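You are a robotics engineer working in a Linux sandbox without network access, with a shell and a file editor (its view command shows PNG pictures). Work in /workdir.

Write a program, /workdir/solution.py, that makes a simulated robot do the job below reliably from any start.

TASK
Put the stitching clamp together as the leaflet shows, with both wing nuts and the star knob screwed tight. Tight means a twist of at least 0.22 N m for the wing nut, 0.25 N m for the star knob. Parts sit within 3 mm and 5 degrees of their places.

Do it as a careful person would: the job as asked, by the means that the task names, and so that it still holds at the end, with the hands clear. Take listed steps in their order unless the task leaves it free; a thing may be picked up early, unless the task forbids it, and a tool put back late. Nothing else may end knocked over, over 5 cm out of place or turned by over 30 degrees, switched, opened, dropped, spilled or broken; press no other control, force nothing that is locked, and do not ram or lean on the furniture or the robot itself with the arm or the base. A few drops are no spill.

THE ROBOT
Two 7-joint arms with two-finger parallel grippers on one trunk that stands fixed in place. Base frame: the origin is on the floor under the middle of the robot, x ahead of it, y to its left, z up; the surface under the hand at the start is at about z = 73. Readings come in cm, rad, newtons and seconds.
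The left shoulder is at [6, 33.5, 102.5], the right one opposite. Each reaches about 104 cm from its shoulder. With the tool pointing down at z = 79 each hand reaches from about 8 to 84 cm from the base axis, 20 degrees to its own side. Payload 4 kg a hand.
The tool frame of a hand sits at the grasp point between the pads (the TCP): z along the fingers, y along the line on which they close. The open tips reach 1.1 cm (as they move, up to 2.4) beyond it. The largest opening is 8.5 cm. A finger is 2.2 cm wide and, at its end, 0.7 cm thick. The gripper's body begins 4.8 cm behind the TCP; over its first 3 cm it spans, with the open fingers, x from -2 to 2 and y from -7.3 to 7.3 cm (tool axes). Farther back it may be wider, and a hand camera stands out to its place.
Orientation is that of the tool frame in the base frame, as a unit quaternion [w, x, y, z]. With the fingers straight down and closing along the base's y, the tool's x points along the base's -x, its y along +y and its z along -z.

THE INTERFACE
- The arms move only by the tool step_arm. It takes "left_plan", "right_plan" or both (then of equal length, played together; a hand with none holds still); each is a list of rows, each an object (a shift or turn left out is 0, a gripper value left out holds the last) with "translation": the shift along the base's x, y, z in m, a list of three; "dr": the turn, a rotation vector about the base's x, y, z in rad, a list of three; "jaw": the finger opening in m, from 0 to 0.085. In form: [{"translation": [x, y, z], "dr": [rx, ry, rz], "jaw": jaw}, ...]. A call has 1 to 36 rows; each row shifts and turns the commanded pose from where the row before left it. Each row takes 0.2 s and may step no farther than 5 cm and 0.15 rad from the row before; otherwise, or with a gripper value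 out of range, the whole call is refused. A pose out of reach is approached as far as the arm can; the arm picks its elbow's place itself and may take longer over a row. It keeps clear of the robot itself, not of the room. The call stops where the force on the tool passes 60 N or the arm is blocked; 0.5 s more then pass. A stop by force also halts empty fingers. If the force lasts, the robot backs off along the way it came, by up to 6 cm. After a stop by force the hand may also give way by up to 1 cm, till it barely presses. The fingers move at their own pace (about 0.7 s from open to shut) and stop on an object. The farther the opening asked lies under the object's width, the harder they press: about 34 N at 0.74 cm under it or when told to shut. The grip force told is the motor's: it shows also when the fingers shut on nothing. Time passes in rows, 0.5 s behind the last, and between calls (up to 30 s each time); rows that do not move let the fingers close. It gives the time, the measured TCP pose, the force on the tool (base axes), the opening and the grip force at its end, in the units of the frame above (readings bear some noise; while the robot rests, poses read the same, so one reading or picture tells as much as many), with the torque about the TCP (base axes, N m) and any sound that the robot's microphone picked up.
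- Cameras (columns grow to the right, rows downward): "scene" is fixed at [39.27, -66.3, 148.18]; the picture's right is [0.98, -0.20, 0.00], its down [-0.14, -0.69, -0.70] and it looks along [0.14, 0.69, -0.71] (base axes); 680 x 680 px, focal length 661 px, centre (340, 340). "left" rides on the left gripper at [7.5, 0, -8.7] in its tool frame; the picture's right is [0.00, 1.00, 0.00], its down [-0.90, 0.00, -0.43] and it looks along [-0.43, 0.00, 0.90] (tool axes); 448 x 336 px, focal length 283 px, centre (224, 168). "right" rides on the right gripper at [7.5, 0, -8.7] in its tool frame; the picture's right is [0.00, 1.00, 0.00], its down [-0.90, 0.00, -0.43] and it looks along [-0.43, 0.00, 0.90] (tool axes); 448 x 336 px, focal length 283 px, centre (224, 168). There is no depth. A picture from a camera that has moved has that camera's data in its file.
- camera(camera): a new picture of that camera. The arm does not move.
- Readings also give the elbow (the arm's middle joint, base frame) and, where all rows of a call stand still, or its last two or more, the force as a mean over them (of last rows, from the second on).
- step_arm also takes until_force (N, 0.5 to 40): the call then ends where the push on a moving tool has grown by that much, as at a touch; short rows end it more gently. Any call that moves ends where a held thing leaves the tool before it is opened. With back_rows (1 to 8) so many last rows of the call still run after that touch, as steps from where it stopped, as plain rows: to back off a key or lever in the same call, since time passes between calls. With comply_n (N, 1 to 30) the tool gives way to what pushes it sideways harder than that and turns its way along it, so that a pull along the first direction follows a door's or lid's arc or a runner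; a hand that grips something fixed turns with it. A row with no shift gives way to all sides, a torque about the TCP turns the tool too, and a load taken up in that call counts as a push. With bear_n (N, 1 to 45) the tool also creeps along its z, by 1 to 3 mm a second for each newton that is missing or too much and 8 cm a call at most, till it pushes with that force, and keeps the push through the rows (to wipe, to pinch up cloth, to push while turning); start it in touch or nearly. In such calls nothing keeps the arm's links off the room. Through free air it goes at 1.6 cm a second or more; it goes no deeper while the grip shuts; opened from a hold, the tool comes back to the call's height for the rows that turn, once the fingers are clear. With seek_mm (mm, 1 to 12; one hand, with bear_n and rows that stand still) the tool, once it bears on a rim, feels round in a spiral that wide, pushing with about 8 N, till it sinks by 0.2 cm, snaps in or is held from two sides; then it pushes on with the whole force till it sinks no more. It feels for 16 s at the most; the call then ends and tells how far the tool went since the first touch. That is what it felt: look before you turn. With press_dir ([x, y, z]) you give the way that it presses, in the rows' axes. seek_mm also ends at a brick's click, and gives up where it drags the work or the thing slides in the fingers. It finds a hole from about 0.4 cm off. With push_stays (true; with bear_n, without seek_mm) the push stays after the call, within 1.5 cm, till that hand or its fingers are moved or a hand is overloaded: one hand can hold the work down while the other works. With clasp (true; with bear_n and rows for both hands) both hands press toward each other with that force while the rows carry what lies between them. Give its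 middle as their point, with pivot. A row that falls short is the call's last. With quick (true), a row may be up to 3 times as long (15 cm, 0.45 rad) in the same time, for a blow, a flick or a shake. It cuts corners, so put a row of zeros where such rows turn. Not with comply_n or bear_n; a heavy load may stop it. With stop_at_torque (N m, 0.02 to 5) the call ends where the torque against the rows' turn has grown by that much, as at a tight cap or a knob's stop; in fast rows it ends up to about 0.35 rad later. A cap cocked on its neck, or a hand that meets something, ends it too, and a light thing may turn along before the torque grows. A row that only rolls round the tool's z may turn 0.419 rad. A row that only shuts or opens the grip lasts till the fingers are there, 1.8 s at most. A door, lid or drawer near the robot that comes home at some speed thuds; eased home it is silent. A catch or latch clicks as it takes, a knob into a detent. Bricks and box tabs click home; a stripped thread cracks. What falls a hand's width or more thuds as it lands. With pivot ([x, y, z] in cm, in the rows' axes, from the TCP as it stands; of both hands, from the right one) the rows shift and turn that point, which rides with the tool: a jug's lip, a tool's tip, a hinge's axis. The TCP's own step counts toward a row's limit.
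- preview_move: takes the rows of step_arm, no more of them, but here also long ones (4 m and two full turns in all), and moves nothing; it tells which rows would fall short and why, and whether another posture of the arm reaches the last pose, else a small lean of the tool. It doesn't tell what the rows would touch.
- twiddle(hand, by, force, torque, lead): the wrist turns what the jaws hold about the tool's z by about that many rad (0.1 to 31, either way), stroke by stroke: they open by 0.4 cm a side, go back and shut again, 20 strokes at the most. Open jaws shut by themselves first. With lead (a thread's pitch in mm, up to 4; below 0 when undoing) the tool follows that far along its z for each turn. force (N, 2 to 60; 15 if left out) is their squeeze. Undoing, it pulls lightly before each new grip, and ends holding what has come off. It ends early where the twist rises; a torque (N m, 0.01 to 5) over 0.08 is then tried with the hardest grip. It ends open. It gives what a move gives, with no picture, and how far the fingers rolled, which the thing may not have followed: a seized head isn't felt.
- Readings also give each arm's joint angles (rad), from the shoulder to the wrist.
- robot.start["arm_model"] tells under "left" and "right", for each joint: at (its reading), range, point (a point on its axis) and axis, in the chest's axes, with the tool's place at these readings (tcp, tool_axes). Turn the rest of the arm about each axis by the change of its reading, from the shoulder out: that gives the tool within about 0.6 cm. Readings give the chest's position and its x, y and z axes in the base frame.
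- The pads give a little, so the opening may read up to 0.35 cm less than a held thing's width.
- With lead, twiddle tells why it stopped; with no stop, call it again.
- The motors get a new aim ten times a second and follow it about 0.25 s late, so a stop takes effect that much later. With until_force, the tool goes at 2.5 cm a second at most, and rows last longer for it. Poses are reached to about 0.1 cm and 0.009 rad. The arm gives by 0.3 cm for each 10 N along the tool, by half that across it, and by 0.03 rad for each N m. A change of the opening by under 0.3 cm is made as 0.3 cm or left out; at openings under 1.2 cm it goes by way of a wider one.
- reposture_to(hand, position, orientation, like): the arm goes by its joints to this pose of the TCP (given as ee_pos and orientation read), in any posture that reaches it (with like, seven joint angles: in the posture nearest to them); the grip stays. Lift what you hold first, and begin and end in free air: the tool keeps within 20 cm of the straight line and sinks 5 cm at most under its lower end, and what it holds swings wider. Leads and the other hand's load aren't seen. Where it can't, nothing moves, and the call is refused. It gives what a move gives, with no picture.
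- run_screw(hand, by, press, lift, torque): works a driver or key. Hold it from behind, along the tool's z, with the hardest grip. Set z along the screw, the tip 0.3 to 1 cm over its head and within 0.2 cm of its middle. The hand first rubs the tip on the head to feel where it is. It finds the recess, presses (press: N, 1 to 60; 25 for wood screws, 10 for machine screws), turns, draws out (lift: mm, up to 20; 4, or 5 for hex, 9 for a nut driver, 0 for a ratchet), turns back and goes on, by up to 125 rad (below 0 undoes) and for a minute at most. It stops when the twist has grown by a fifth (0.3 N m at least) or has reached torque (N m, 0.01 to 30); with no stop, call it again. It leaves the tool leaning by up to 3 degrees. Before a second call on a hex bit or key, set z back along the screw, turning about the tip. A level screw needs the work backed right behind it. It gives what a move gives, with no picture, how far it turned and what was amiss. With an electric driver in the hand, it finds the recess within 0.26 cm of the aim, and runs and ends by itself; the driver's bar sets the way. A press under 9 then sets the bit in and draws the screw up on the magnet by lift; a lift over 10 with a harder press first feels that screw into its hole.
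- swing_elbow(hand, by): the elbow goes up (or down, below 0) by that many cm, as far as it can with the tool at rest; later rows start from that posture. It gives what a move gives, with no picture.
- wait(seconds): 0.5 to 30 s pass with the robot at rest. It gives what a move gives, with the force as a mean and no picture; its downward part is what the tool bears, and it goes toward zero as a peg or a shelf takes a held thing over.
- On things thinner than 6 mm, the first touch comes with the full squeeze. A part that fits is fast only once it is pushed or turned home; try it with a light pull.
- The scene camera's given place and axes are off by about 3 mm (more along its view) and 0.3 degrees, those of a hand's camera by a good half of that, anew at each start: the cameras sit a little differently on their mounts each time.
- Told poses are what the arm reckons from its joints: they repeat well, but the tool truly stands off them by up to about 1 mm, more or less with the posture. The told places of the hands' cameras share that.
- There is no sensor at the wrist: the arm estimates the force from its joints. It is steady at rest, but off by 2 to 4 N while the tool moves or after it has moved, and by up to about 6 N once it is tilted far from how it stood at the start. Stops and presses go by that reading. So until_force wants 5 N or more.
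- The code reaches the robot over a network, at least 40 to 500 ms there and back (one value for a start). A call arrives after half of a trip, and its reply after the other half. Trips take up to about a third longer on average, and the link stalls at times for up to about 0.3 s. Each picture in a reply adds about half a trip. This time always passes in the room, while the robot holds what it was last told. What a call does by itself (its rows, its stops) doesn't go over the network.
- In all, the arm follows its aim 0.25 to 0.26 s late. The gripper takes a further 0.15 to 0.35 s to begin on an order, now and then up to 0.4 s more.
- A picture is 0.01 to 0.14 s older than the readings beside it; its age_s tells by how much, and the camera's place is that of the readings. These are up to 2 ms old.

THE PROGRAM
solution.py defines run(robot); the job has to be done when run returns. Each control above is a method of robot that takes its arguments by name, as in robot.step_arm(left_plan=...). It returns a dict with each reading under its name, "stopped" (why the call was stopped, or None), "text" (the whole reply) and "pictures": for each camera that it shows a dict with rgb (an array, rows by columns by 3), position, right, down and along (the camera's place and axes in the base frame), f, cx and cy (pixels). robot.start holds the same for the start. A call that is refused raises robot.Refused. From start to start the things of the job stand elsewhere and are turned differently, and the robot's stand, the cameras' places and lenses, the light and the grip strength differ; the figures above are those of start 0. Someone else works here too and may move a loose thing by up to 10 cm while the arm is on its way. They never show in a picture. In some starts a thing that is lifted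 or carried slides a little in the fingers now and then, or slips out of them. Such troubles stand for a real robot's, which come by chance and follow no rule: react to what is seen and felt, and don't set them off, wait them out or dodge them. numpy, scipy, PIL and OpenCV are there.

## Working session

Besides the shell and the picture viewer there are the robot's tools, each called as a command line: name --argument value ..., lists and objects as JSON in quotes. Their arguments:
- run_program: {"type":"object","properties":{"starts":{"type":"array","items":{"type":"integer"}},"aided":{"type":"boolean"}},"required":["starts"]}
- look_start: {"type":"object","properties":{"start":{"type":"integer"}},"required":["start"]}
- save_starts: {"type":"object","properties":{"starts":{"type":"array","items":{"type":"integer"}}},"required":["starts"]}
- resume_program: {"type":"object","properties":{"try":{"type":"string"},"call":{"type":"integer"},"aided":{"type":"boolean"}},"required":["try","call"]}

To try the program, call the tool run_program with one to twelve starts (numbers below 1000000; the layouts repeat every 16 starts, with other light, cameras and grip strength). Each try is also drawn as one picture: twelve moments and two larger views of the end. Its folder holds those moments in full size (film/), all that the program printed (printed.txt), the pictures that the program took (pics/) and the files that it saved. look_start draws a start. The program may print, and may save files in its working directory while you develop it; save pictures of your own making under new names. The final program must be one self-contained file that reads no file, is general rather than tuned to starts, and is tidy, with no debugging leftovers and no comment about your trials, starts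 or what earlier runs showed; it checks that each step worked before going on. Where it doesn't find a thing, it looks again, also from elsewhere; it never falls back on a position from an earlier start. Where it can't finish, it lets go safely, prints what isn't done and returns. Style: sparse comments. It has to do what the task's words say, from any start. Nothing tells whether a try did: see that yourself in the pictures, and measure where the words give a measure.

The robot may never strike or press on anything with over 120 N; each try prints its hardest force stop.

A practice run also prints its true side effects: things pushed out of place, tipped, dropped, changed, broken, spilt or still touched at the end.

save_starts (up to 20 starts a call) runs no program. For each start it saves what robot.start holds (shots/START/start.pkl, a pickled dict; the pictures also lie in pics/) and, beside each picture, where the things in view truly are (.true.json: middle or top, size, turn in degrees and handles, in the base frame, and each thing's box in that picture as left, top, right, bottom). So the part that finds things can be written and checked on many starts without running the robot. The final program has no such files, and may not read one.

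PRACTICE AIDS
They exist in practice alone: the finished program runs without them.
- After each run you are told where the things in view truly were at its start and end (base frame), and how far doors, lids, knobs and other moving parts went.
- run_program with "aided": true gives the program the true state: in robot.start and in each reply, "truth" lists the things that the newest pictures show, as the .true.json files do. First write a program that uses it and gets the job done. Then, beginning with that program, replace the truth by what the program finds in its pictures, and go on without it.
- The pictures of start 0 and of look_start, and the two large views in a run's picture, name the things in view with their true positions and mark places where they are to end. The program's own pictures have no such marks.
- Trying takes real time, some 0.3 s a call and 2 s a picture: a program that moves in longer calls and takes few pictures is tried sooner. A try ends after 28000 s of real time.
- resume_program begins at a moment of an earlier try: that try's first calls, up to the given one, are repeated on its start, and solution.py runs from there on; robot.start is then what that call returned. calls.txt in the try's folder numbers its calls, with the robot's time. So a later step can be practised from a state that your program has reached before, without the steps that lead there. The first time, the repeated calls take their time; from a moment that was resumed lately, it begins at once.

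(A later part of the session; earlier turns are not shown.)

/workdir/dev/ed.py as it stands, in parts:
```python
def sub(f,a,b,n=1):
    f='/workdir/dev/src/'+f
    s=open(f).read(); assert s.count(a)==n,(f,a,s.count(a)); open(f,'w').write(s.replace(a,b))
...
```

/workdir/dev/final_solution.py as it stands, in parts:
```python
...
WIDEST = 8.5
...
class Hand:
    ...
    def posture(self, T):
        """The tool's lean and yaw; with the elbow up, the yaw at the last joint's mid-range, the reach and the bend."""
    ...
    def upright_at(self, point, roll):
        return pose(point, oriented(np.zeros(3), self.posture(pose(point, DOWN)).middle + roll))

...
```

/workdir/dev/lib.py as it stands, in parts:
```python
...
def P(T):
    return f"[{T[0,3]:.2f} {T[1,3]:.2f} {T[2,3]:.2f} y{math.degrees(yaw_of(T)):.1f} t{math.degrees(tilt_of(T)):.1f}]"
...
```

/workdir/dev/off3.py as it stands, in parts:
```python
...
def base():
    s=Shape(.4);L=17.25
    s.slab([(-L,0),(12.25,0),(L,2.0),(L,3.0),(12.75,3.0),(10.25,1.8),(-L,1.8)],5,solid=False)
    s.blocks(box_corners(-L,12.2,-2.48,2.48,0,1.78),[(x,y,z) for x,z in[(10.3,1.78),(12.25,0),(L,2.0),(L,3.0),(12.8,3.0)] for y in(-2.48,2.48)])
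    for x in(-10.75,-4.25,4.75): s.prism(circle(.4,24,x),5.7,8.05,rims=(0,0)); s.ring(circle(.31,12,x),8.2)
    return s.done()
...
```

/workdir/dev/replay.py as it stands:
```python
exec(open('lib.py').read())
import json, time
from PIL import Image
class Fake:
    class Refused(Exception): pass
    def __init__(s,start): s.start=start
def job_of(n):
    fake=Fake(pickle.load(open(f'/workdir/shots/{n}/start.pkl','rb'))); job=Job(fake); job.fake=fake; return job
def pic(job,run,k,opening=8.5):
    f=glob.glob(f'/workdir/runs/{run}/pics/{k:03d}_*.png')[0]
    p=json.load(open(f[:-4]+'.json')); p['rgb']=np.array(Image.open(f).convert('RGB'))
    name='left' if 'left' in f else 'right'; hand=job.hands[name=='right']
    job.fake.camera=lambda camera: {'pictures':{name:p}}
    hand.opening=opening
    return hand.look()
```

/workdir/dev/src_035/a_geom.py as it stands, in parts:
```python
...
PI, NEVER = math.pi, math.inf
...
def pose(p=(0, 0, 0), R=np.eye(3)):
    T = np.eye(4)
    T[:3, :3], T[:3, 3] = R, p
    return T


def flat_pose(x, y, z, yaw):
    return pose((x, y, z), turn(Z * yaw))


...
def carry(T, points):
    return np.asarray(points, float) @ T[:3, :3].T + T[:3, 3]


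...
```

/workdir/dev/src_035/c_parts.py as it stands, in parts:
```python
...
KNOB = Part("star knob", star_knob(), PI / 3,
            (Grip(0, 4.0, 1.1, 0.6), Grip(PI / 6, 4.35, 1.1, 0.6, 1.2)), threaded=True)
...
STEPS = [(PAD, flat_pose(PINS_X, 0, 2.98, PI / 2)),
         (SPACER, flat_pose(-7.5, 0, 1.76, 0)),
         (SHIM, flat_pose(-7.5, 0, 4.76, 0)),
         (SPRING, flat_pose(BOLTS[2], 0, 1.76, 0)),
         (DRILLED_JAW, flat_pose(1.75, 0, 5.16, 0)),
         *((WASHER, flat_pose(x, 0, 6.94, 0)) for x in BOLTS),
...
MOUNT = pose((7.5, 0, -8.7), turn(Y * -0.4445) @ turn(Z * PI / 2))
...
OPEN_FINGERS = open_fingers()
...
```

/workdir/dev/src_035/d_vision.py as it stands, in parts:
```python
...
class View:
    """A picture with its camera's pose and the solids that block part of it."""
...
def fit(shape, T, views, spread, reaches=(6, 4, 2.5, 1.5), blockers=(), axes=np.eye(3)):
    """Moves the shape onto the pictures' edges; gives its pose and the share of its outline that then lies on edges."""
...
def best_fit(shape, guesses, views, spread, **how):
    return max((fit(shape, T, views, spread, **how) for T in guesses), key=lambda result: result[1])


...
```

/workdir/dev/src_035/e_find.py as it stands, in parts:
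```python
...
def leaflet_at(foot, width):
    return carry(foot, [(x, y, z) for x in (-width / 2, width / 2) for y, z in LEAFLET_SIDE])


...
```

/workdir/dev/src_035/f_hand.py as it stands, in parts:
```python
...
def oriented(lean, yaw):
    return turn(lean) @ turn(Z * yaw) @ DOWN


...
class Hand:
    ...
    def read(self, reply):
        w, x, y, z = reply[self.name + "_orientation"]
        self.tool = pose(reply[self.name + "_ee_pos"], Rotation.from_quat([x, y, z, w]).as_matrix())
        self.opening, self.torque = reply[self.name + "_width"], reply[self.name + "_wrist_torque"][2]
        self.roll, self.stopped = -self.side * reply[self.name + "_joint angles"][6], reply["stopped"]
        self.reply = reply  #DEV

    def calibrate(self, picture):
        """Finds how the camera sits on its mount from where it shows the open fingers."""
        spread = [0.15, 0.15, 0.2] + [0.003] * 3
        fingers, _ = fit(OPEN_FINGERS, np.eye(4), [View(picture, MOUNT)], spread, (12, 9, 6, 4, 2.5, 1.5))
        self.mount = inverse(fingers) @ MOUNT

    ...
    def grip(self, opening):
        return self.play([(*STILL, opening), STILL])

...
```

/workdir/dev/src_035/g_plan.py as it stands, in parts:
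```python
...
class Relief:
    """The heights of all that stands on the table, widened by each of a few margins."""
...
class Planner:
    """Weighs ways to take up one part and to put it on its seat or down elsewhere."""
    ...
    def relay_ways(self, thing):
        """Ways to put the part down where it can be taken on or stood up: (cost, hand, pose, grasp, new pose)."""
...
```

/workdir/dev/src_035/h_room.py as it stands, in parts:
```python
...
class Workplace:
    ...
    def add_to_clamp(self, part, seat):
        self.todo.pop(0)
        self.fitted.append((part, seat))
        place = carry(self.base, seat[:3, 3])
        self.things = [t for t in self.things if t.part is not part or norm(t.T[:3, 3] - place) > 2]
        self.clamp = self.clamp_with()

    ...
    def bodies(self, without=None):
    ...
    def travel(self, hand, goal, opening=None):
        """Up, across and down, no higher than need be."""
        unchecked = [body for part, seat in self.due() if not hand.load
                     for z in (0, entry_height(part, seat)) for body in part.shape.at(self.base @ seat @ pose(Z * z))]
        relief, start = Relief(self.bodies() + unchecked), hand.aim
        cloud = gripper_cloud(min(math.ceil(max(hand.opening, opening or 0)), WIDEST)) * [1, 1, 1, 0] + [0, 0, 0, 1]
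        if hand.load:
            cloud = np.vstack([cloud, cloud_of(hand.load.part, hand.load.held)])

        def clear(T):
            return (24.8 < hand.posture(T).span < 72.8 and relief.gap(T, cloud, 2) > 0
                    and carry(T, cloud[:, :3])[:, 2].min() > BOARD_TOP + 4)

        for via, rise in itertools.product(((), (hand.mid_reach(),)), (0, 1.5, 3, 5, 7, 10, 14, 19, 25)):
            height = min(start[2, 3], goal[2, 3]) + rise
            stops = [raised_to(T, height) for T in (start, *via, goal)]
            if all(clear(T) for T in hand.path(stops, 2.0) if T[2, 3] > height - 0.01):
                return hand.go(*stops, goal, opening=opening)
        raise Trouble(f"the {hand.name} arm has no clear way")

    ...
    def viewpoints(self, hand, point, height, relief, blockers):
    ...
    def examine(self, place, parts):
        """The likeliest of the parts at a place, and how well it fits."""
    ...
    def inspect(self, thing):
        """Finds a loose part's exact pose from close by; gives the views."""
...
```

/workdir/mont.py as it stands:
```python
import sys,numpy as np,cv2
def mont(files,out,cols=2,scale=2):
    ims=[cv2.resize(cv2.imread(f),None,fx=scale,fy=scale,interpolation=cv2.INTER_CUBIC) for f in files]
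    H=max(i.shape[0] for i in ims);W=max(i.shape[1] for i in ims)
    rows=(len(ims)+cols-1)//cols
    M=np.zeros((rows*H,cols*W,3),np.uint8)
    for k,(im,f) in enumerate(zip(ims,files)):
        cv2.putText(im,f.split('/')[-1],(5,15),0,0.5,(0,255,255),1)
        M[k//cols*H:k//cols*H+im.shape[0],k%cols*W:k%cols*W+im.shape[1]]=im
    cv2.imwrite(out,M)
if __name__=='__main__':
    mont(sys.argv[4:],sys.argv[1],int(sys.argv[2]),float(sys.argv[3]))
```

View /workdir/v/a.png

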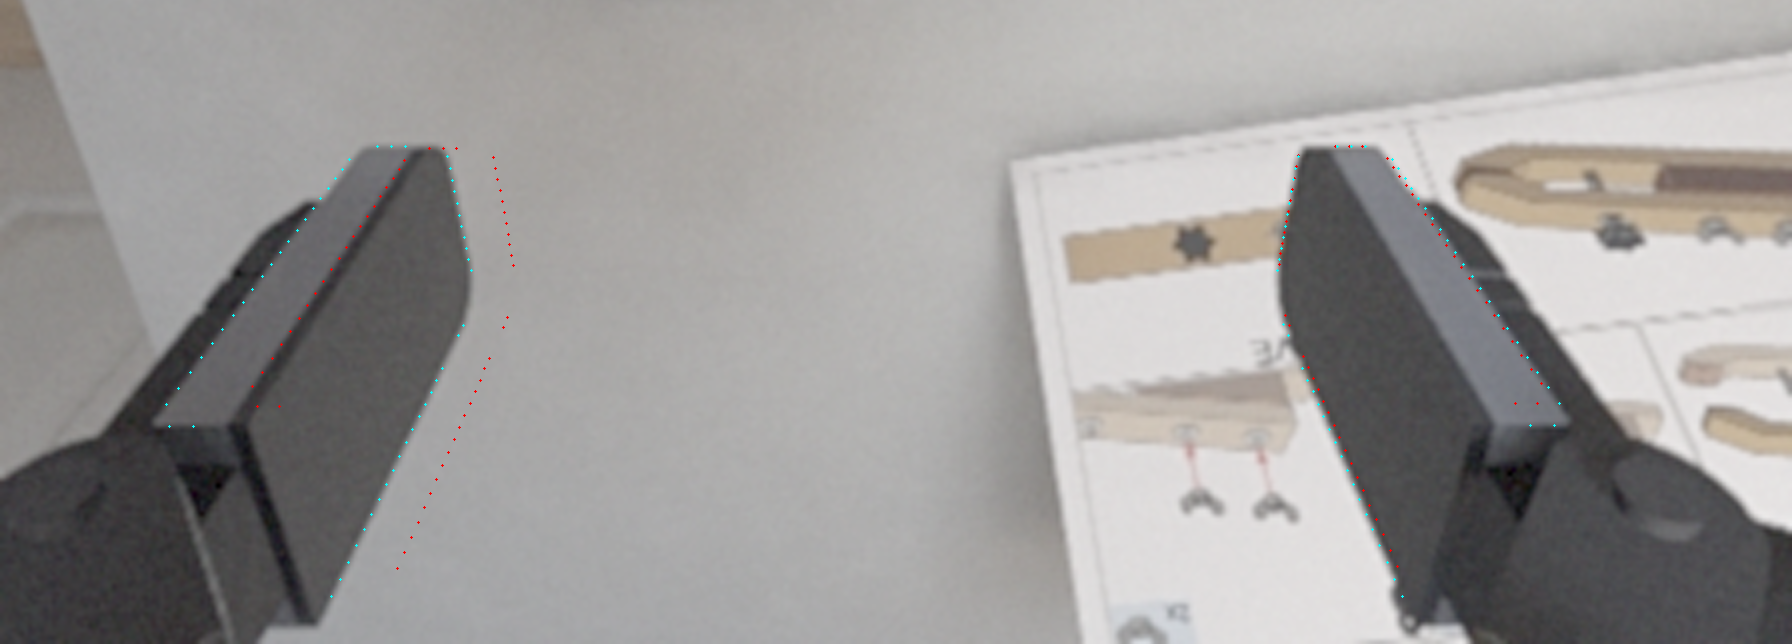

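```bash
cd /workdir/dev; export OMP_NUM_THREADS=1 OPENBLAS_NUM_THREADS=1; python3 - <<'E'
from ed import *
sub('f_hand.py','''        spread = [0.15, 0.15, 0.2] + [0.003] * 3
        fingers, _ = fit(OPEN_FINGERS, np.eye(4), [View(picture, MOUNT)], spread, (12, 9, 6, 4, 2.5, 1.5))
''','''        spread, reaches = [0.15, 0.15, 0.2] + [0.003] * 3, (12, 9, 6, 4, 2.5, 1.5)
        offsets = itertools.product((-0.25, 0, 0.25), (-0.25, 0, 0.25), (-0.4, 0, 0.4))
        guesses = [pose(MOUNT[:3, :3] @ offset) for offset in offsets]
        fingers, _ = best_fit(OPEN_FINGERS, guesses, [View(picture, MOUNT)], spread, reaches=reaches)
''')
E
python3 off39.py; cat src/g_plan.py; grep -h "star knob" ../runs/0*_start{13,29,45}/printed.txt | head; ls -d ../runs/*_start{13,29,45}; ls ../runs/035_start67/pics | grep png | sort -n | awk -F_ '$1>300 && $1<345' | tr '\n' ' '
```

```text
left [0.085 0.102 0.004] [ 0.097 -0.028  0.007]
right [0.239 0.037 0.426] [-0.006 -0.024  0.024]
  base [50.97 10.53 74.49 y-93.0 t0.1] 0.75
  singly [('[50.95 10.54 74.60 y-93.0 t0.1]', 0.74), ('[50.98 10.53 74.51 y-93.0 t0.1]', 0.77)] grain 1.0879645347595215
  base [50.96 10.52 74.47 y-93.1 t0.1] 0.75
  singly [('[50.93 10.51 74.57 y-93.0 t0.1]', 0.74), ('[50.97 10.54 74.50 y-93.1 t0.1]', 0.77)] grain 1.0948853492736816
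  base [51.02 10.52 74.55 y-92.8 t0.2] 0.64
  singly [('[51.06 10.51 74.46 y-92.9 t0.3]', 0.66), ('[50.99 10.52 74.54 y-92.8 t0.1]', 0.65)] grain 1.073965311050415
  base [50.94 10.56 74.40 y-93.0 t0.2] 0.77
  singly [('[50.92 10.59 74.44 y-93.0 t0.3]', 0.79), ('[50.99 10.55 74.42 y-92.9 t0.0]', 0.75)] grain 1.7124693393707275
   examine [ 61.4 -25.6  74.5] [('star knob', '[60.29 -25.56 74.21 y50.3 t63.9]', 0.67, 6.5)]
0.6674421431672767
[('[60.30 -25.54 74.18 y49.2 t62.9]', 0.77), ('[60.18 -25.58 73.97 y50.9 t64.7]', 0.76), ('[60.29 -25.56 74.20 y49.9 t64.0]', 0.71)]


# ---------------------------------------------------------------- room to move, and ways to grasp

class Relief:
    """The heights of all that stands on the table, widened by each of a few margins."""

    MARGINS, COSTS, ORIGIN = (0.25, 0.5, 1.2, 2.2), (NEVER, 3, 1, 0.3, 0), np.array([0, -90])

    def __init__(self, bodies):
        top = np.full((720, 480), BOARD_TOP - BOARD_THICKNESS, np.float32)
        for corners in bodies:
            (i0, j0), (i1, j1) = self.cells(np.array([corners.min(0), corners.max(0)]))
            xy = np.dstack(np.meshgrid(np.arange(i0, i1 + 1), np.arange(j0, j1 + 1))) * CELL + self.ORIGIN
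            planes = half_spaces(corners)
            up = planes[:, 2] > -1e-4
            z = -(xy @ planes[:, :2].T + planes[:, 3]) / np.where(up, np.maximum(planes[:, 2], 1e-4), planes[:, 2])
            high, low = z[..., up].min(-1), z[..., ~up].max(-1)
            top[j0:j1 + 1, i0:i1 + 1] = np.maximum(top[j0:j1 + 1, i0:i1 + 1], np.where(high >= low, high, 0))
        self.maps = [cv2.dilate(top, disc(margin)) for margin in self.MARGINS]

    def cells(self, points):
        return np.clip(np.rint((points[:, :2] - self.ORIGIN) / CELL).astype(int), 0, (479, 719))

    def heights(self, points, level=0):
        i, j = self.cells(points).T
        return self.maps[level][j, i]

    def gap(self, T, cloud, level=0):
        """How far the cloud stays above things, beyond the margin of that level."""
        points = carry(T, cloud[:, :3])
        return float((points[:, 2] - self.heights(points, level) - self.MARGINS[level] * cloud[:, 3]).min())

    def tightness(self, T, cloud):
        return self.COSTS[next((level for level in range(4) if self.gap(T, cloud, level) < 0), 4)]

    def room(self, ground):
        """For each cell, how far the ground at this height goes on to all sides."""
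        return cv2.distanceTransform(np.uint8(np.abs(self.maps[0] - ground) < 0.3), cv2.DIST_L2, 5) * CELL

    def open_places(self):
        room = self.room(BOARD_TOP)
        y, x = np.indices(room.shape) * CELL + self.ORIGIN[::-1, None, None]
        score = (np.minimum(room, 7) + 3 - 0.06 * np.hypot(x - 47, y)) * (room > 2.5)
        return [np.array(at) * CELL + self.ORIGIN for best, at in peaks(score, 7, 7) if best > 0]


def cloud_of(part, T=np.eye(4)):
    points = carry(T, np.vstack([part.shape.points, part.shape.hull]))
    return np.column_stack([points, np.ones(len(points))])


Grasp = namedtuple("Grasp", "T grip pitch opening cost grounded", defaults=(False,))
Load = namedtuple("Load", "part held width")


@dataclass(eq=False)
class Thing:
    part: Part
    T: np.ndarray
    relays: int = 0
    misses: int = 0
    doubt: np.ndarray = None

    def middle(self):
        return carry(self.T, self.part.shape.middle)


@functools.lru_cache(None)
def grasps_of(part):
    """Poses of the tool in the part's frame, closing level and pitched about the pads' middle."""
    grasps, yaws = [], np.arange(0, 2 * PI - 0.01, min(part.period, PI) or PI / 6)
    for grip, play, yaw in itertools.product(part.grips, (2.0, 1.0), yaws):
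        for pitch in grip.pitches:
            height = grip.tips + abs(math.cos(pitch)) + abs(math.sin(pitch))
            pads = turn(Z * yaw * (not part.period)) @ (grip.along, 0, height)
            R = turn(Z * (grip.yaw + yaw)) @ turn(Y * pitch) @ DOWN
            T = pose(pads, R) @ pose(Z * (1 - finger_reach(grip.width)))
            grasps.append(Grasp(T, grip, pitch, round(grip.width + play, 1), grip.cost + 0.8 * (2 - play)))
    return grasps


def settled(grasp):
    """The tool's pose on the part once the fingers have turned it square."""
    return flat_pose(0, 0, 0, -grasp.grip.skew) @ grasp.T


def levelled(part, T):
    """A round part's pose, turned about its axis so that its y is level."""
    if part.period:
        return T
    return T @ flat_pose(0, 0, 0, math.atan2(T[2, 1], T[2, 0]) if tilt_of(T) > 0.1 else -yaw_of(T))


class Planner:
    """Weighs ways to take up one part and to put it on its seat or down elsewhere."""

    SCREW_START = 4.0

    def __init__(self, hands, part, relief, seat):
        self.hands, self.part, self.relief, self.seat, self.known = hands, part, relief, seat, {}

    def cost_at(self, hand, T, opening):
        key = (hand.name, opening, (T.round(2) + 0.0).tobytes())
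            cost = hand.strain(T)
            self.known[key] = cost if cost == NEVER else cost + self.relief.tightness(T, gripper_cloud(opening))

    def take(self, hand, grasp, T):
        """The cost of taking the part from T, and the grasp, raised off the ground if need be."""
        tool, grip = T @ grasp.T, grasp.grip
        if tool[2, 2] > -0.48 or abs(tool[2, 1]) > 0.5:
            return NEVER, grasp
        lift = max(0, *(0.04 - self.relief.gap(tool, gripper_cloud(opening, 2) * [1, 1, 1, 0])
                        for opening in (grasp.opening, grip.width)))
        if lift > grip.spare:
            return NEVER, grasp
        tool = shifted(tool, Z * lift)
        cost = self.cost_at(hand, tool, grasp.opening) + 0.3 * self.cost_at(hand, tool @ pose(-6 * Z), grasp.opening)
        raised = grasp._replace(T=inverse(T) @ tool, grounded=lift > 0 >= grip.tips)
        return cost + grasp.cost + lift + 2 * abs(tool[2, 1]), raised

    def takes(self, T):
        poses = [T]
        if not self.part.period and tilt_of(T) > 1.2:
            poses.append(T @ pose(Z * 2 * self.part.shape.middle[2], turn(Y * PI)))
        found = [(*self.take(hand, grasp, T), hand, T)
                 for T, hand, grasp in itertools.product(poses, self.hands, grasps_of(self.part))]
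        return sorted((one for one in found if one[0] < NEVER), key=lambda one: one[0])

    def ease(self, thing):
        return min([NEVER] + [cost for cost, *_ in self.takes(thing.T)])

    def mount(self, hand, grasp):
        """The cost of seating the part with this grasp, and the best of the seat's equal turns."""
        part, best = self.part, (NEVER, 0)
        if abs(grasp.pitch) > (0 if part.threaded else 1) or grasp.grip.cost >= 2:
            return best
        free = part.threaded or not part.period
        for yaw in np.arange(0, 2 * PI - 0.01, PI / 6 if free else part.period):
            tool = shifted(self.seat @ flat_pose(0, 0, 0, yaw) @ settled(grasp), Z * 0.6)
            others = [turned(tool, self.seat[:3, 3], -Z * a) for a in (1, 2, 3, self.SCREW_START) if part.threaded]
            cost = max(self.cost_at(hand, T, grasp.opening) for T in (tool, shifted(tool, Z * 6), *others))
            cost += 2 * abs(grasp.pitch) + 0.4 * abs(tool[:3, 0] @ self.seat[:3, 1]) * free
            if part.threaded and cost < NEVER:
                posture = hand.posture(tool)
                cost += NEVER if posture.yaw - posture.middle < self.SCREW_START - 2.65 else 0
            best = min(best, (cost, yaw))
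        return best

    def direct_ways(self, T):
        """Ways straight to the seat: (cost, hand, the part's pose, grasp, turn of the seat)."""
        if tilt_of(T) > 0.1 and self.part not in (SPRING, WASHER):
            return []
        ways = []
        for cost, grasp, hand, start in self.takes(T):
            more, yaw = self.mount(hand, grasp)
            ways.append((cost + more, hand, start, grasp, yaw))
        return sorted((way for way in ways if way[0] < NEVER), key=lambda way: way[0])

    def set_downs(self, hand, grasp, lean):
        """Ways to stand the part on the board with the tool at this lean: (cost, the part's pose)."""
        shape, grasp = self.part.shape, grasp._replace(T=settled(grasp))
        R = turn(Y * lean) @ DOWN @ grasp.T[:3, :3].T
        foot = pose(-(R @ shape.middle) * [1, 1, 0] - Z * (shape.hull @ R[2]).min(), R)
        outline = cloud_of(self.part)[::5] * [1, 1, 1, 0]
        for place, yaw in itertools.product(self.relief.open_places, np.arange(12) * PI / 6):
            T = flat_pose(*place, BOARD_TOP, yaw) @ foot
            cost = self.take(hand, grasp, T)[0]
            if cost < NEVER:
                yield cost + self.relief.tightness(shifted(T, Z * 0.1), outline), T

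    def relay_ways(self, thing):
        """Ways to put the part down where it can be taken on or stood up: (cost, hand, pose, grasp, new pose)."""
        def tipping(tilt):
            if tilt < (0.52 if self.part is NUT else 0.27):
                return 16 * tilt
            return 15 + 8 * (tilt if thing.relays else abs(tilt - tilt_of(thing.T)))

        def onward(T):
            options = mountable if tilt_of(T) < 0.52 else righting
            T = flat_pose(*T[:3, 3], yaw_of(T)) if options is mountable else T
            key = (T.round(1) + 0.0).tobytes()
                self.known[key] = min([40] + [cost + self.take(hand, grasp, T)[0] for cost, hand, grasp in options])

        plain = [(hand, grasp) for hand in self.hands for grasp in grasps_of(self.part)
                 if grasp.opening > grasp.grip.width + 1.5]
        mountable = sorted(((self.mount(*one)[0], *one) for one in plain), key=lambda one: one[0])[:16]
        righting = [(3 * abs(grasp.pitch), hand, grasp) for hand, grasp in plain
                    if 0.5 < abs(grasp.pitch) < 1.3 and not grasp.grip.skew]
        takes = sorted(self.takes(thing.T), key=lambda one: one[0] + tipping(max(abs(one[1].pitch) - 0.75, 0)))
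        ways = []
        for cost, grasp, hand, start in takes[:10]:
            leans = {float(np.clip(grasp.pitch, -most, most)) for most in (1.0, 0.75, 0.5)}
            if abs(grasp.pitch) > 1:
                leans.add(float(np.clip(grasp.pitch - math.copysign(tilt_of(start), grasp.pitch), -1, 1)))
            downs = [(more + tipping(tilt_of(T)) + 0.5 * abs(lean) + onward(T), T)
                     for lean in leans for more, T in self.set_downs(hand, grasp, lean)]
            ways += [(cost + more, hand, start, grasp, T) for more, T in sorted(downs, key=lambda one: one[0])[:2]]
        return sorted((way for way in ways if way[0] < NEVER), key=lambda way: way[0])

    def slides(self, thing, low):
        """Shifts that take the part into the open and at most graze the low bodies: (cost, shift)."""
        points, slides = carry(thing.T, self.part.shape.points[::3]), []
        foot = points[:, 2].min()
        on_table = foot < BOARD_TOP - 0.7
        ground = BOARD_TOP - BOARD_THICKNESS * on_table
        room = self.relief.room(ground) - norm(np.ptp(points[:, :2], axis=0)) / 2.8
        for direction in at_height(circle(1, 36), 0):
            shifts = np.arange(25 if direction[0] > -0.1 or not on_table else 1)[:, None] * direction
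            blocked = np.array([np.mean(low.heights(points + shift) > foot + 0.3) for shift in shifts])
            grazed = np.maximum.accumulate(blocked - np.minimum.accumulate(blocked))
            i, j = self.relief.cells(thing.middle() + shifts).T
            costs = 0.15 * np.arange(len(shifts)) + 10 * (blocked + 2 * grazed) - np.minimum(room[j, i], 4)
            costs -= 3 * abs(direction @ thing.T[:3, 2])
            slides += [(cost, shift) for cost, shift in zip(costs[3:], shifts[3:][grazed[3:] < 0.15])]
        lying = raised_to(flat_pose(*thing.T[:2, 3], 0, yaw_of(thing.T)), ground - self.part.shape.hull[:, 2].min())
        return [(cost + min(self.ease(Thing(self.part, shifted(lying, shift))), 10), shift)
                for cost, shift in sorted(slides, key=lambda one: one[0])[:36:3]]

    def touches(self, points, surface):
        """Ways to set the shut fingertips down on the surface at one of the points: (cost, hand, the tool's pose)."""
        edges = [(0, 0), (0, -0.9), (-0.25, -1.1), (-0.5, -1.1), (0, 0.9), (0.25, 1.1), (0.5, 1.1)]
        found = []
        for point, (pitch, x), yaw in itertools.product(points, edges, np.arange(12) * PI / 6):
            T = pose(point, turn(Z * yaw) @ turn(Y * pitch) @ DOWN) @ pose((x, 0, -finger_reach(0)))
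            T = shifted(T, -Z * surface.gap(T, gripper_cloud(0, 2) * [1, 1, 1, 0]))
            cost = 0.3 * norm(point - points[0]) + abs(pitch) + 0.3 * abs(x) + 2 * (T[2, 3] - BOARD_TOP)
            found += [(cost + self.cost_at(hand, T, 0), hand, T) for hand in self.hands]
        return sorted((one for one in found if one[0] < NEVER), key=lambda one: one[0])[:20]

    def drags(self, thing, low, ground):
        """Ways to slide the part with shut fingers, from behind or from above: (cost, hand, the tool's pose, shift)."""
        shape, middle, ways = self.part.shape, thing.middle(), []
        surface = Relief(shape.at(thing.T) + [corners + Z * 0.04 for corners in ground])
        offsets = box_corners(-0.3, 0.3, -0.3, 0.3, 0, 0)[::2] * np.ptp(shape.hull, axis=0)
        on_top = self.touches([middle, *carry(thing.T, shape.middle + offsets)], surface)
        for more, shift in self.slides(thing, low):
            back = -unit(shift)
            behind = middle + back * (((carry(thing.T, shape.hull) - middle) @ back).max() + 1.3)
            for cost, hand, T in on_top + (self.touches([behind], surface) if self.part is not WASHER else []):
                part_way = shift * min(1, 9 / norm(shift))
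                cost += max(self.cost_at(hand, shifted(T, part_way * t), 0) for t in (0.25, 0.5, 0.75, 1))
                ways.append((cost + more, hand, T, part_way))
        return sorted((way for way in ways if way[0] < NEVER), key=lambda way: way[0])
Not done: washer, wing nut, wing nut, star knob
Not done: wing nut, wing nut, star knob
../runs/010_start29
../runs/018_start13
../runs/022_start45
../runs/026_start45
307_right.png 309_right.png 311_right.png 313_right.png 315_right.png 317_right.png 319_right.png 327_right.png 329_right.png 331_right.png 334_right.png 341_right.png 343_right.png 
```

```bash
cd /workdir/dev; export OMP_NUM_THREADS=1 OPENBLAS_NUM_THREADS=1; cat > off42.py <<'E'
exec(open('replay.py').read())
job=job_of(61); R='035_start61'
job.base=flat_pose(50.9,10.5,74.5,math.radians(-93))
for s in STEPS[:10]: job.add_to_clamp(*s)
job.leaflet=leaflet_at(flat_pose(77.9,11.1,73,math.radians(-81))@pose((0,-9.65,0)),45)
V=[pic(job,R,k) for k in (1835,1837,1839)]
job.look_round=lambda *a: V
sh,thing=job.examine(np.array([61.4,-25.6,74.5]),[KNOB]); job.things=[thing]
job.inspect(thing)
pl=Planner(job.hands,KNOB,Relief(job.bodies(thing)),job.base@STEPS[10][1])
for c,h,st,g,pl_ in pl.relay_ways(thing)[:6]: print(round(c,1),h.name,'pitch',g.pitch,g.grip.yaw,g.opening,P(st@g.T),P(pl_))
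print('---60')
job=job_of(60); R='035_start60'
job.base=flat_pose(64.9,-10.7,74.5,math.radians(92))
for s in STEPS[:10]: job.add_to_clamp(*s)
job.leaflet=leaflet_at(flat_pose(82.5,-9.6,73,math.radians(-96))@pose((0,-9.65,0)),45)
seat=STEPS[10][1]; point=carry(job.base@seat,Z*2.38)
for holder,hold in ((None,None),(job.hands[1],job.base@pose((-12,0,7),oriented(Y*-0.7,PI))),(job.hands[0],job.base@pose((13.5,0,6.6),oriented(Y*0.7,0)))):
    job.holder=holder
    if holder: holder.tool=hold; holder.opening=5
    rel=Relief(job.bodies())
    for h in job.hands:
        o=list(job.viewpoints(h,point,9,rel,()))
        print(holder and holder.name,h.name,len(o),[(round(c,1),round(r,1),e.round().tolist()) for c,r,T,e in sorted(o,key=lambda a:a[0])[:3]])
E
python3 off42.py; cd ../runs; ls 035_start60/pics | grep png | sort -n | awk -F_ '$1>560' | tr '\n' ' '; sed -n '622,700p' 035_start60/calls.txt | awk '{printf "%s %s %s; ", $1,$2,$4}'; python3 ../mont.py ../v/b.png 4 1 035_start67/pics/{313,315,317,319,327,334,341,343}_*.png
```

```text
   examine [ 61.4 -25.6  74.5] [('star knob', '[60.29 -25.56 74.21 y50.3 t63.9]', 0.67, 6.5)]
  inspect star knob [60.29 -25.56 74.21 y50.2 t63.8] 0.66
  singly [0.74 0.7  0.69]
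  identify star knob [60.29 -25.56 74.21 y50.3 t63.9] 0.67
4.3 right pitch 1.0 0 6.0 [62.70 -26.18 76.44 y13.3 t153.1] [39.75 28.50 74.50 y90.0 t0.0]
4.7 right pitch 1.0 0 6.0 [62.74 -25.15 76.44 y-18.0 t153.1] [39.75 28.50 74.50 y150.0 t0.0]
4.8 right pitch 1.0 0 6.0 [62.70 -26.18 76.44 y13.3 t153.1] [39.75 28.50 74.50 y60.0 t0.0]
5.2 right pitch 1.0 0 6.0 [62.74 -25.15 76.44 y-18.0 t153.1] [39.75 28.50 74.50 y120.0 t0.0]
5.3 right pitch 0.75 0 6.0 [63.01 -26.09 76.61 y20.0 t148.4] [41.50 12.50 74.50 y60.0 t0.0]
5.4 right pitch 0.75 0 6.0 [63.01 -26.09 76.61 y20.0 t148.4] [39.75 28.50 74.50 y60.0 t0.0]
---60
None left 23 [(np.float64(1.5), np.float64(-2.0), [51.0, -6.0, 102.0]), (np.float64(1.5), np.float64(-1.6), [54.0, -8.0, 102.0]), (np.float64(1.5), np.float64(-1.2), [56.0, -9.0, 102.0])]
None right 49 [(np.float64(1.0), np.float64(2.0), [59.0, -1.0, 101.0]), (np.float64(1.0), np.float64(1.6), [61.0, 1.0, 101.0]), (np.float64(1.0), np.float64(1.2), [64.0, 1.0, 101.0])]
right left 23 [(np.float64(1.5), np.float64(-2.0), [51.0, -6.0, 102.0]), (np.float64(1.5), np.float64(-1.6), [54.0, -8.0, 102.0]), (np.float64(1.5), np.float64(-1.2), [56.0, -9.0, 102.0])]
right right 49 [(np.float64(1.0), np.float64(2.0), [59.0, -1.0, 101.0]), (np.float64(1.0), np.float64(1.6), [61.0, 1.0, 101.0]), (np.float64(1.0), np.float64(1.2), [64.0, 1.0, 101.0])]
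left left 18 [(np.float64(1.5), np.float64(-1.6), [54.0, -8.0, 102.0]), (np.float64(1.8), np.float64(-2.0), [51.0, -6.0, 102.0]), (np.float64(1.8), np.float64(-1.2), [56.0, -9.0, 102.0])]
left right 49 [(np.float64(1.0), np.float64(1.6), [61.0, 1.0, 101.0]), (np.float64(1.0), np.float64(1.2), [64.0, 1.0, 101.0]), (np.float64(1.0), np.float64(0.8), [67.0, 1.0, 101.0])]
569_left.png 572_left.png 622_left.png 624_left.png 626_left.png 628_left.png 633_right.png 635_right.png 637_right.png 639_right.png 641_right.png 643_right.png 649_left.png 651_left.png 674_left.png 676_left.png 678_left.png 680_left.png 684_right.png 686_right.png 688_right.png 690_right.png 693_right.png 695_right.png 701_left.png 703_left.png 724_left.png 726_left.png 729_left.png 731_left.png 735_right.png 737_right.png 739_right.png 741_right.png 743_right.png 745_right.png 751_left.png 753_left.png 774_left.png 776_left.png 778_left.png 780_left.png 784_right.png 786_right.png 788_right.png 790_right.png 792_right.png 794_right.png 801_left.png 803_left.png 822_left.png 824_left.png 826_left.png 828_left.png 832_right.png 834_right.png 836_right.png 838_right.png 841_right.png 843_right.png 849_left.png 851_left.png 622 1384.4 reposture_to; 623 1387.5 step_arm; 624 1387.9 camera; 625 1390.6 step_arm; 626 1390.9 camera; 627 1393.1 step_arm; 628 1393.4 camera; 629 1396.1 step_arm; 630 1396.5 camera; 631 1415.7 step_arm; 632 1416.0 camera; 633 1418.8 step_arm; 634 1419.1 camera; 635 1420.7 preview_move; 636 1424.3 step_arm; 637 1427.6 step_arm; 638 1429.9 step_arm; 639 1434.2 step_arm; 640 1434.4 camera; 641 1437.5 step_arm; 642 1437.8 camera; 643 1446.0 step_arm; 644 1447.2 step_arm; 645 1448.6 step_arm; 646 1450.5 step_arm; 647 1453.0 step_arm; 648 1454.1 step_arm; 649 1455.3 step_arm; 650 1456.5 step_arm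; 651 1458.1 step_arm; 652 1459.5 step_arm; 653 1461.3 step_arm; 654 1463.7 step_arm; 655 1468.0 step_arm; 656 1472.3 step_arm; 657 1475.9 reposture_to; 658 1477.4 step_arm; 659 1478.8 step_arm; 660 1482.7 step_arm; 661 1484.7 reposture_to; 662 1487.6 step_arm; 663 1487.9 camera; 664 1490.1 step_arm; 665 1490.4 camera; 666 1492.4 step_arm; 667 1492.7 camera; 668 1494.7 step_arm; 669 1495.0 camera; 670 1498.7 step_arm; 671 1500.9 reposture_to; 672 1504.3 step_arm; 673 1504.6 camera; 674 1506.5 step_arm; 675 1506.8 camera; 676 1508.8 step_arm; 677 1509.1 camera; 678 1511.8 step_arm; 679 1512.1 camera; 680 1528.8 step_arm; 681 1529.1 camera; 682 1531.8 step_arm; 683 1532.1 camera; 684 1533.8 preview_move; 685 1537.3 step_arm; 686 1540.7 step_arm; 687 1542.9 step_arm; 688 1547.2 step_arm; 689 1547.5 camera; 690 1550.6 step_arm; 691 1550.9 camera; 692 1559.8 step_arm; 693 1561.0 step_arm; 694 1562.4 step_arm; 695 1564.4 step_arm; 696 1566.7 step_arm; 697 1567.8 step_arm; 698 1568.9 step_arm; 699 1570.5 step_arm; 700 1572.0 step_arm; 
```

View /workdir/v/b.png

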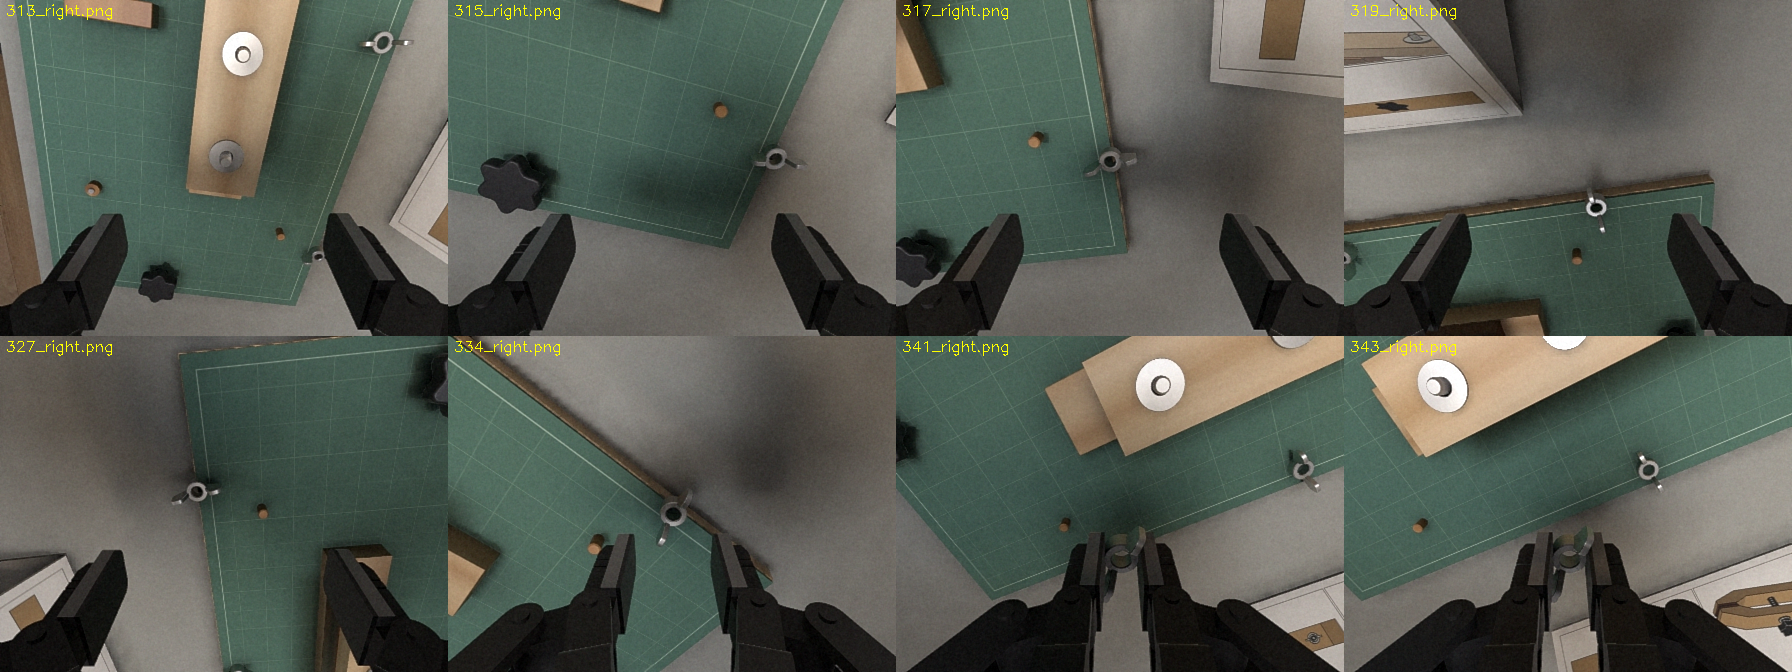

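```bash
cd /workdir/dev; export OMP_NUM_THREADS=1 OPENBLAS_NUM_THREADS=1; cat > off43.py <<'E'
exec(open('replay.py').read())
job=job_of(60)
job.base=flat_pose(64.9,-10.7,74.5,math.radians(92))
for s in STEPS[:10]: job.add_to_clamp(*s)
job.leaflet=leaflet_at(flat_pose(82.5,-9.6,73,math.radians(-96))@pose((0,-9.65,0)),45)
seat=STEPS[10][1]; point=carry(job.base@seat,Z*2.38)
holder=job.holder=job.hands[1]; holder.tool=job.base@pose((-12,0,7),oriented(Y*-0.7,PI)); holder.opening=5
h=job.hands[0]; h.go=lambda *a,**k: print('   go',[P(T) for T in a])
for roll in (-1.5,0,1.5):
    h.aim=h.tool=h.upright_at(carry(job.base@seat,Z*(1.35+2.23+6)),roll); h.roll=roll; h.opening=5.2
    print('span',h.posture(h.aim).span)
    for c,r,T,e in sorted(job.viewpoints(h,point,9,Relief(job.bodies()),()),key=lambda a:a[0])[:2]:
        try: job.travel(h,T,WIDEST)
        except Trouble as t: print('  ',t)
E
python3 off43.py; python3 - <<'E'
from ed import *
sub('h_room.py','''        relief, start = Relief(self.bodies() + unchecked), hand.aim
''','''        relief, start = Relief(self.bodies() + unchecked), hand.aim
        farthest = max(72.8, hand.posture(start).span + 0.05)
''')
sub('h_room.py','hand.posture(T).span < 72.8 and','hand.posture(T).span < farthest and')
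E
python3 off43.py; python3 final.py; python3 -m py_compile final_solution.py; grep -n "DEV\| log(" final_solution.py; awk 'length>120{print FILENAME": "FNR": "length}' final_solution.py; diff final_035.py final_solution.py
```

```text
span 73.41695786774096
   the left arm has no clear way
   the left arm has no clear way
span 73.41695786774096
   the left arm has no clear way
   the left arm has no clear way
span 73.41695786774096
   the left arm has no clear way
   the left arm has no clear way
span 73.41695786774096
   go ['[64.73 -5.95 91.22 y-119.9 t180.0]', '[58.10 -1.49 93.02 y-125.6 t180.0]', '[58.10 -1.49 93.02 y-125.6 t180.0]']
   go ['[64.73 -5.95 91.22 y-119.9 t180.0]', '[58.10 -1.49 93.02 y-102.7 t180.0]', '[58.10 -1.49 93.02 y-102.7 t180.0]']
span 73.41695786774096
   go ['[64.73 -5.95 91.22 y-33.9 t180.0]', '[58.10 -1.49 93.02 y-79.8 t180.0]', '[58.10 -1.49 93.02 y-79.8 t180.0]']
   go ['[64.73 -5.95 91.22 y-33.9 t180.0]', '[58.10 -1.49 93.02 y11.9 t180.0]', '[58.10 -1.49 93.02 y11.9 t180.0]']
span 73.41695786774096
   go ['[64.73 -5.95 91.22 y52.0 t180.0]', '[58.10 -1.49 93.02 y57.7 t180.0]', '[58.10 -1.49 93.02 y57.7 t180.0]']
   go ['[64.73 -5.95 91.22 y52.0 t180.0]', '[58.10 -1.49 93.02 y34.8 t180.0]', '[58.10 -1.49 93.02 y34.8 t180.0]']
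829,830c829,832
<         spread = [0.15, 0.15, 0.2] + [0.003] * 3
<         fingers, _ = fit(OPEN_FINGERS, np.eye(4), [View(picture, MOUNT)], spread, (12, 9, 6, 4, 2.5, 1.5))
---
>         spread, reaches = [0.15, 0.15, 0.2] + [0.003] * 3, (12, 9, 6, 4, 2.5, 1.5)
>         offsets = itertools.product((-0.25, 0, 0.25), (-0.25, 0, 0.25), (-0.4, 0, 0.4))
>         guesses = [pose(MOUNT[:3, :3] @ offset) for offset in offsets]
>         fingers, _ = best_fit(OPEN_FINGERS, guesses, [View(picture, MOUNT)], spread, reaches=reaches)
1250a1253
>         farthest = max(72.8, hand.posture(start).span + 0.05)
1256c1259
<             return (24.8 < hand.posture(T).span < 72.8 and relief.gap(T, cloud, 2) > 0
---
>             return (24.8 < hand.posture(T).span < farthest and relief.gap(T, cloud, 2) > 0
```

```bash
cd /workdir/dev; cp final_solution.py ../solution.py; cp final_solution.py final_036.py; cd ../runs; python3 ../mont.py ../v/b.png 5 0.56 $(for s in 62 63 64 65 66 67 68 69 70 71; do ls 035_start$s/film/11_*; done)
```

```text
(no output)
```

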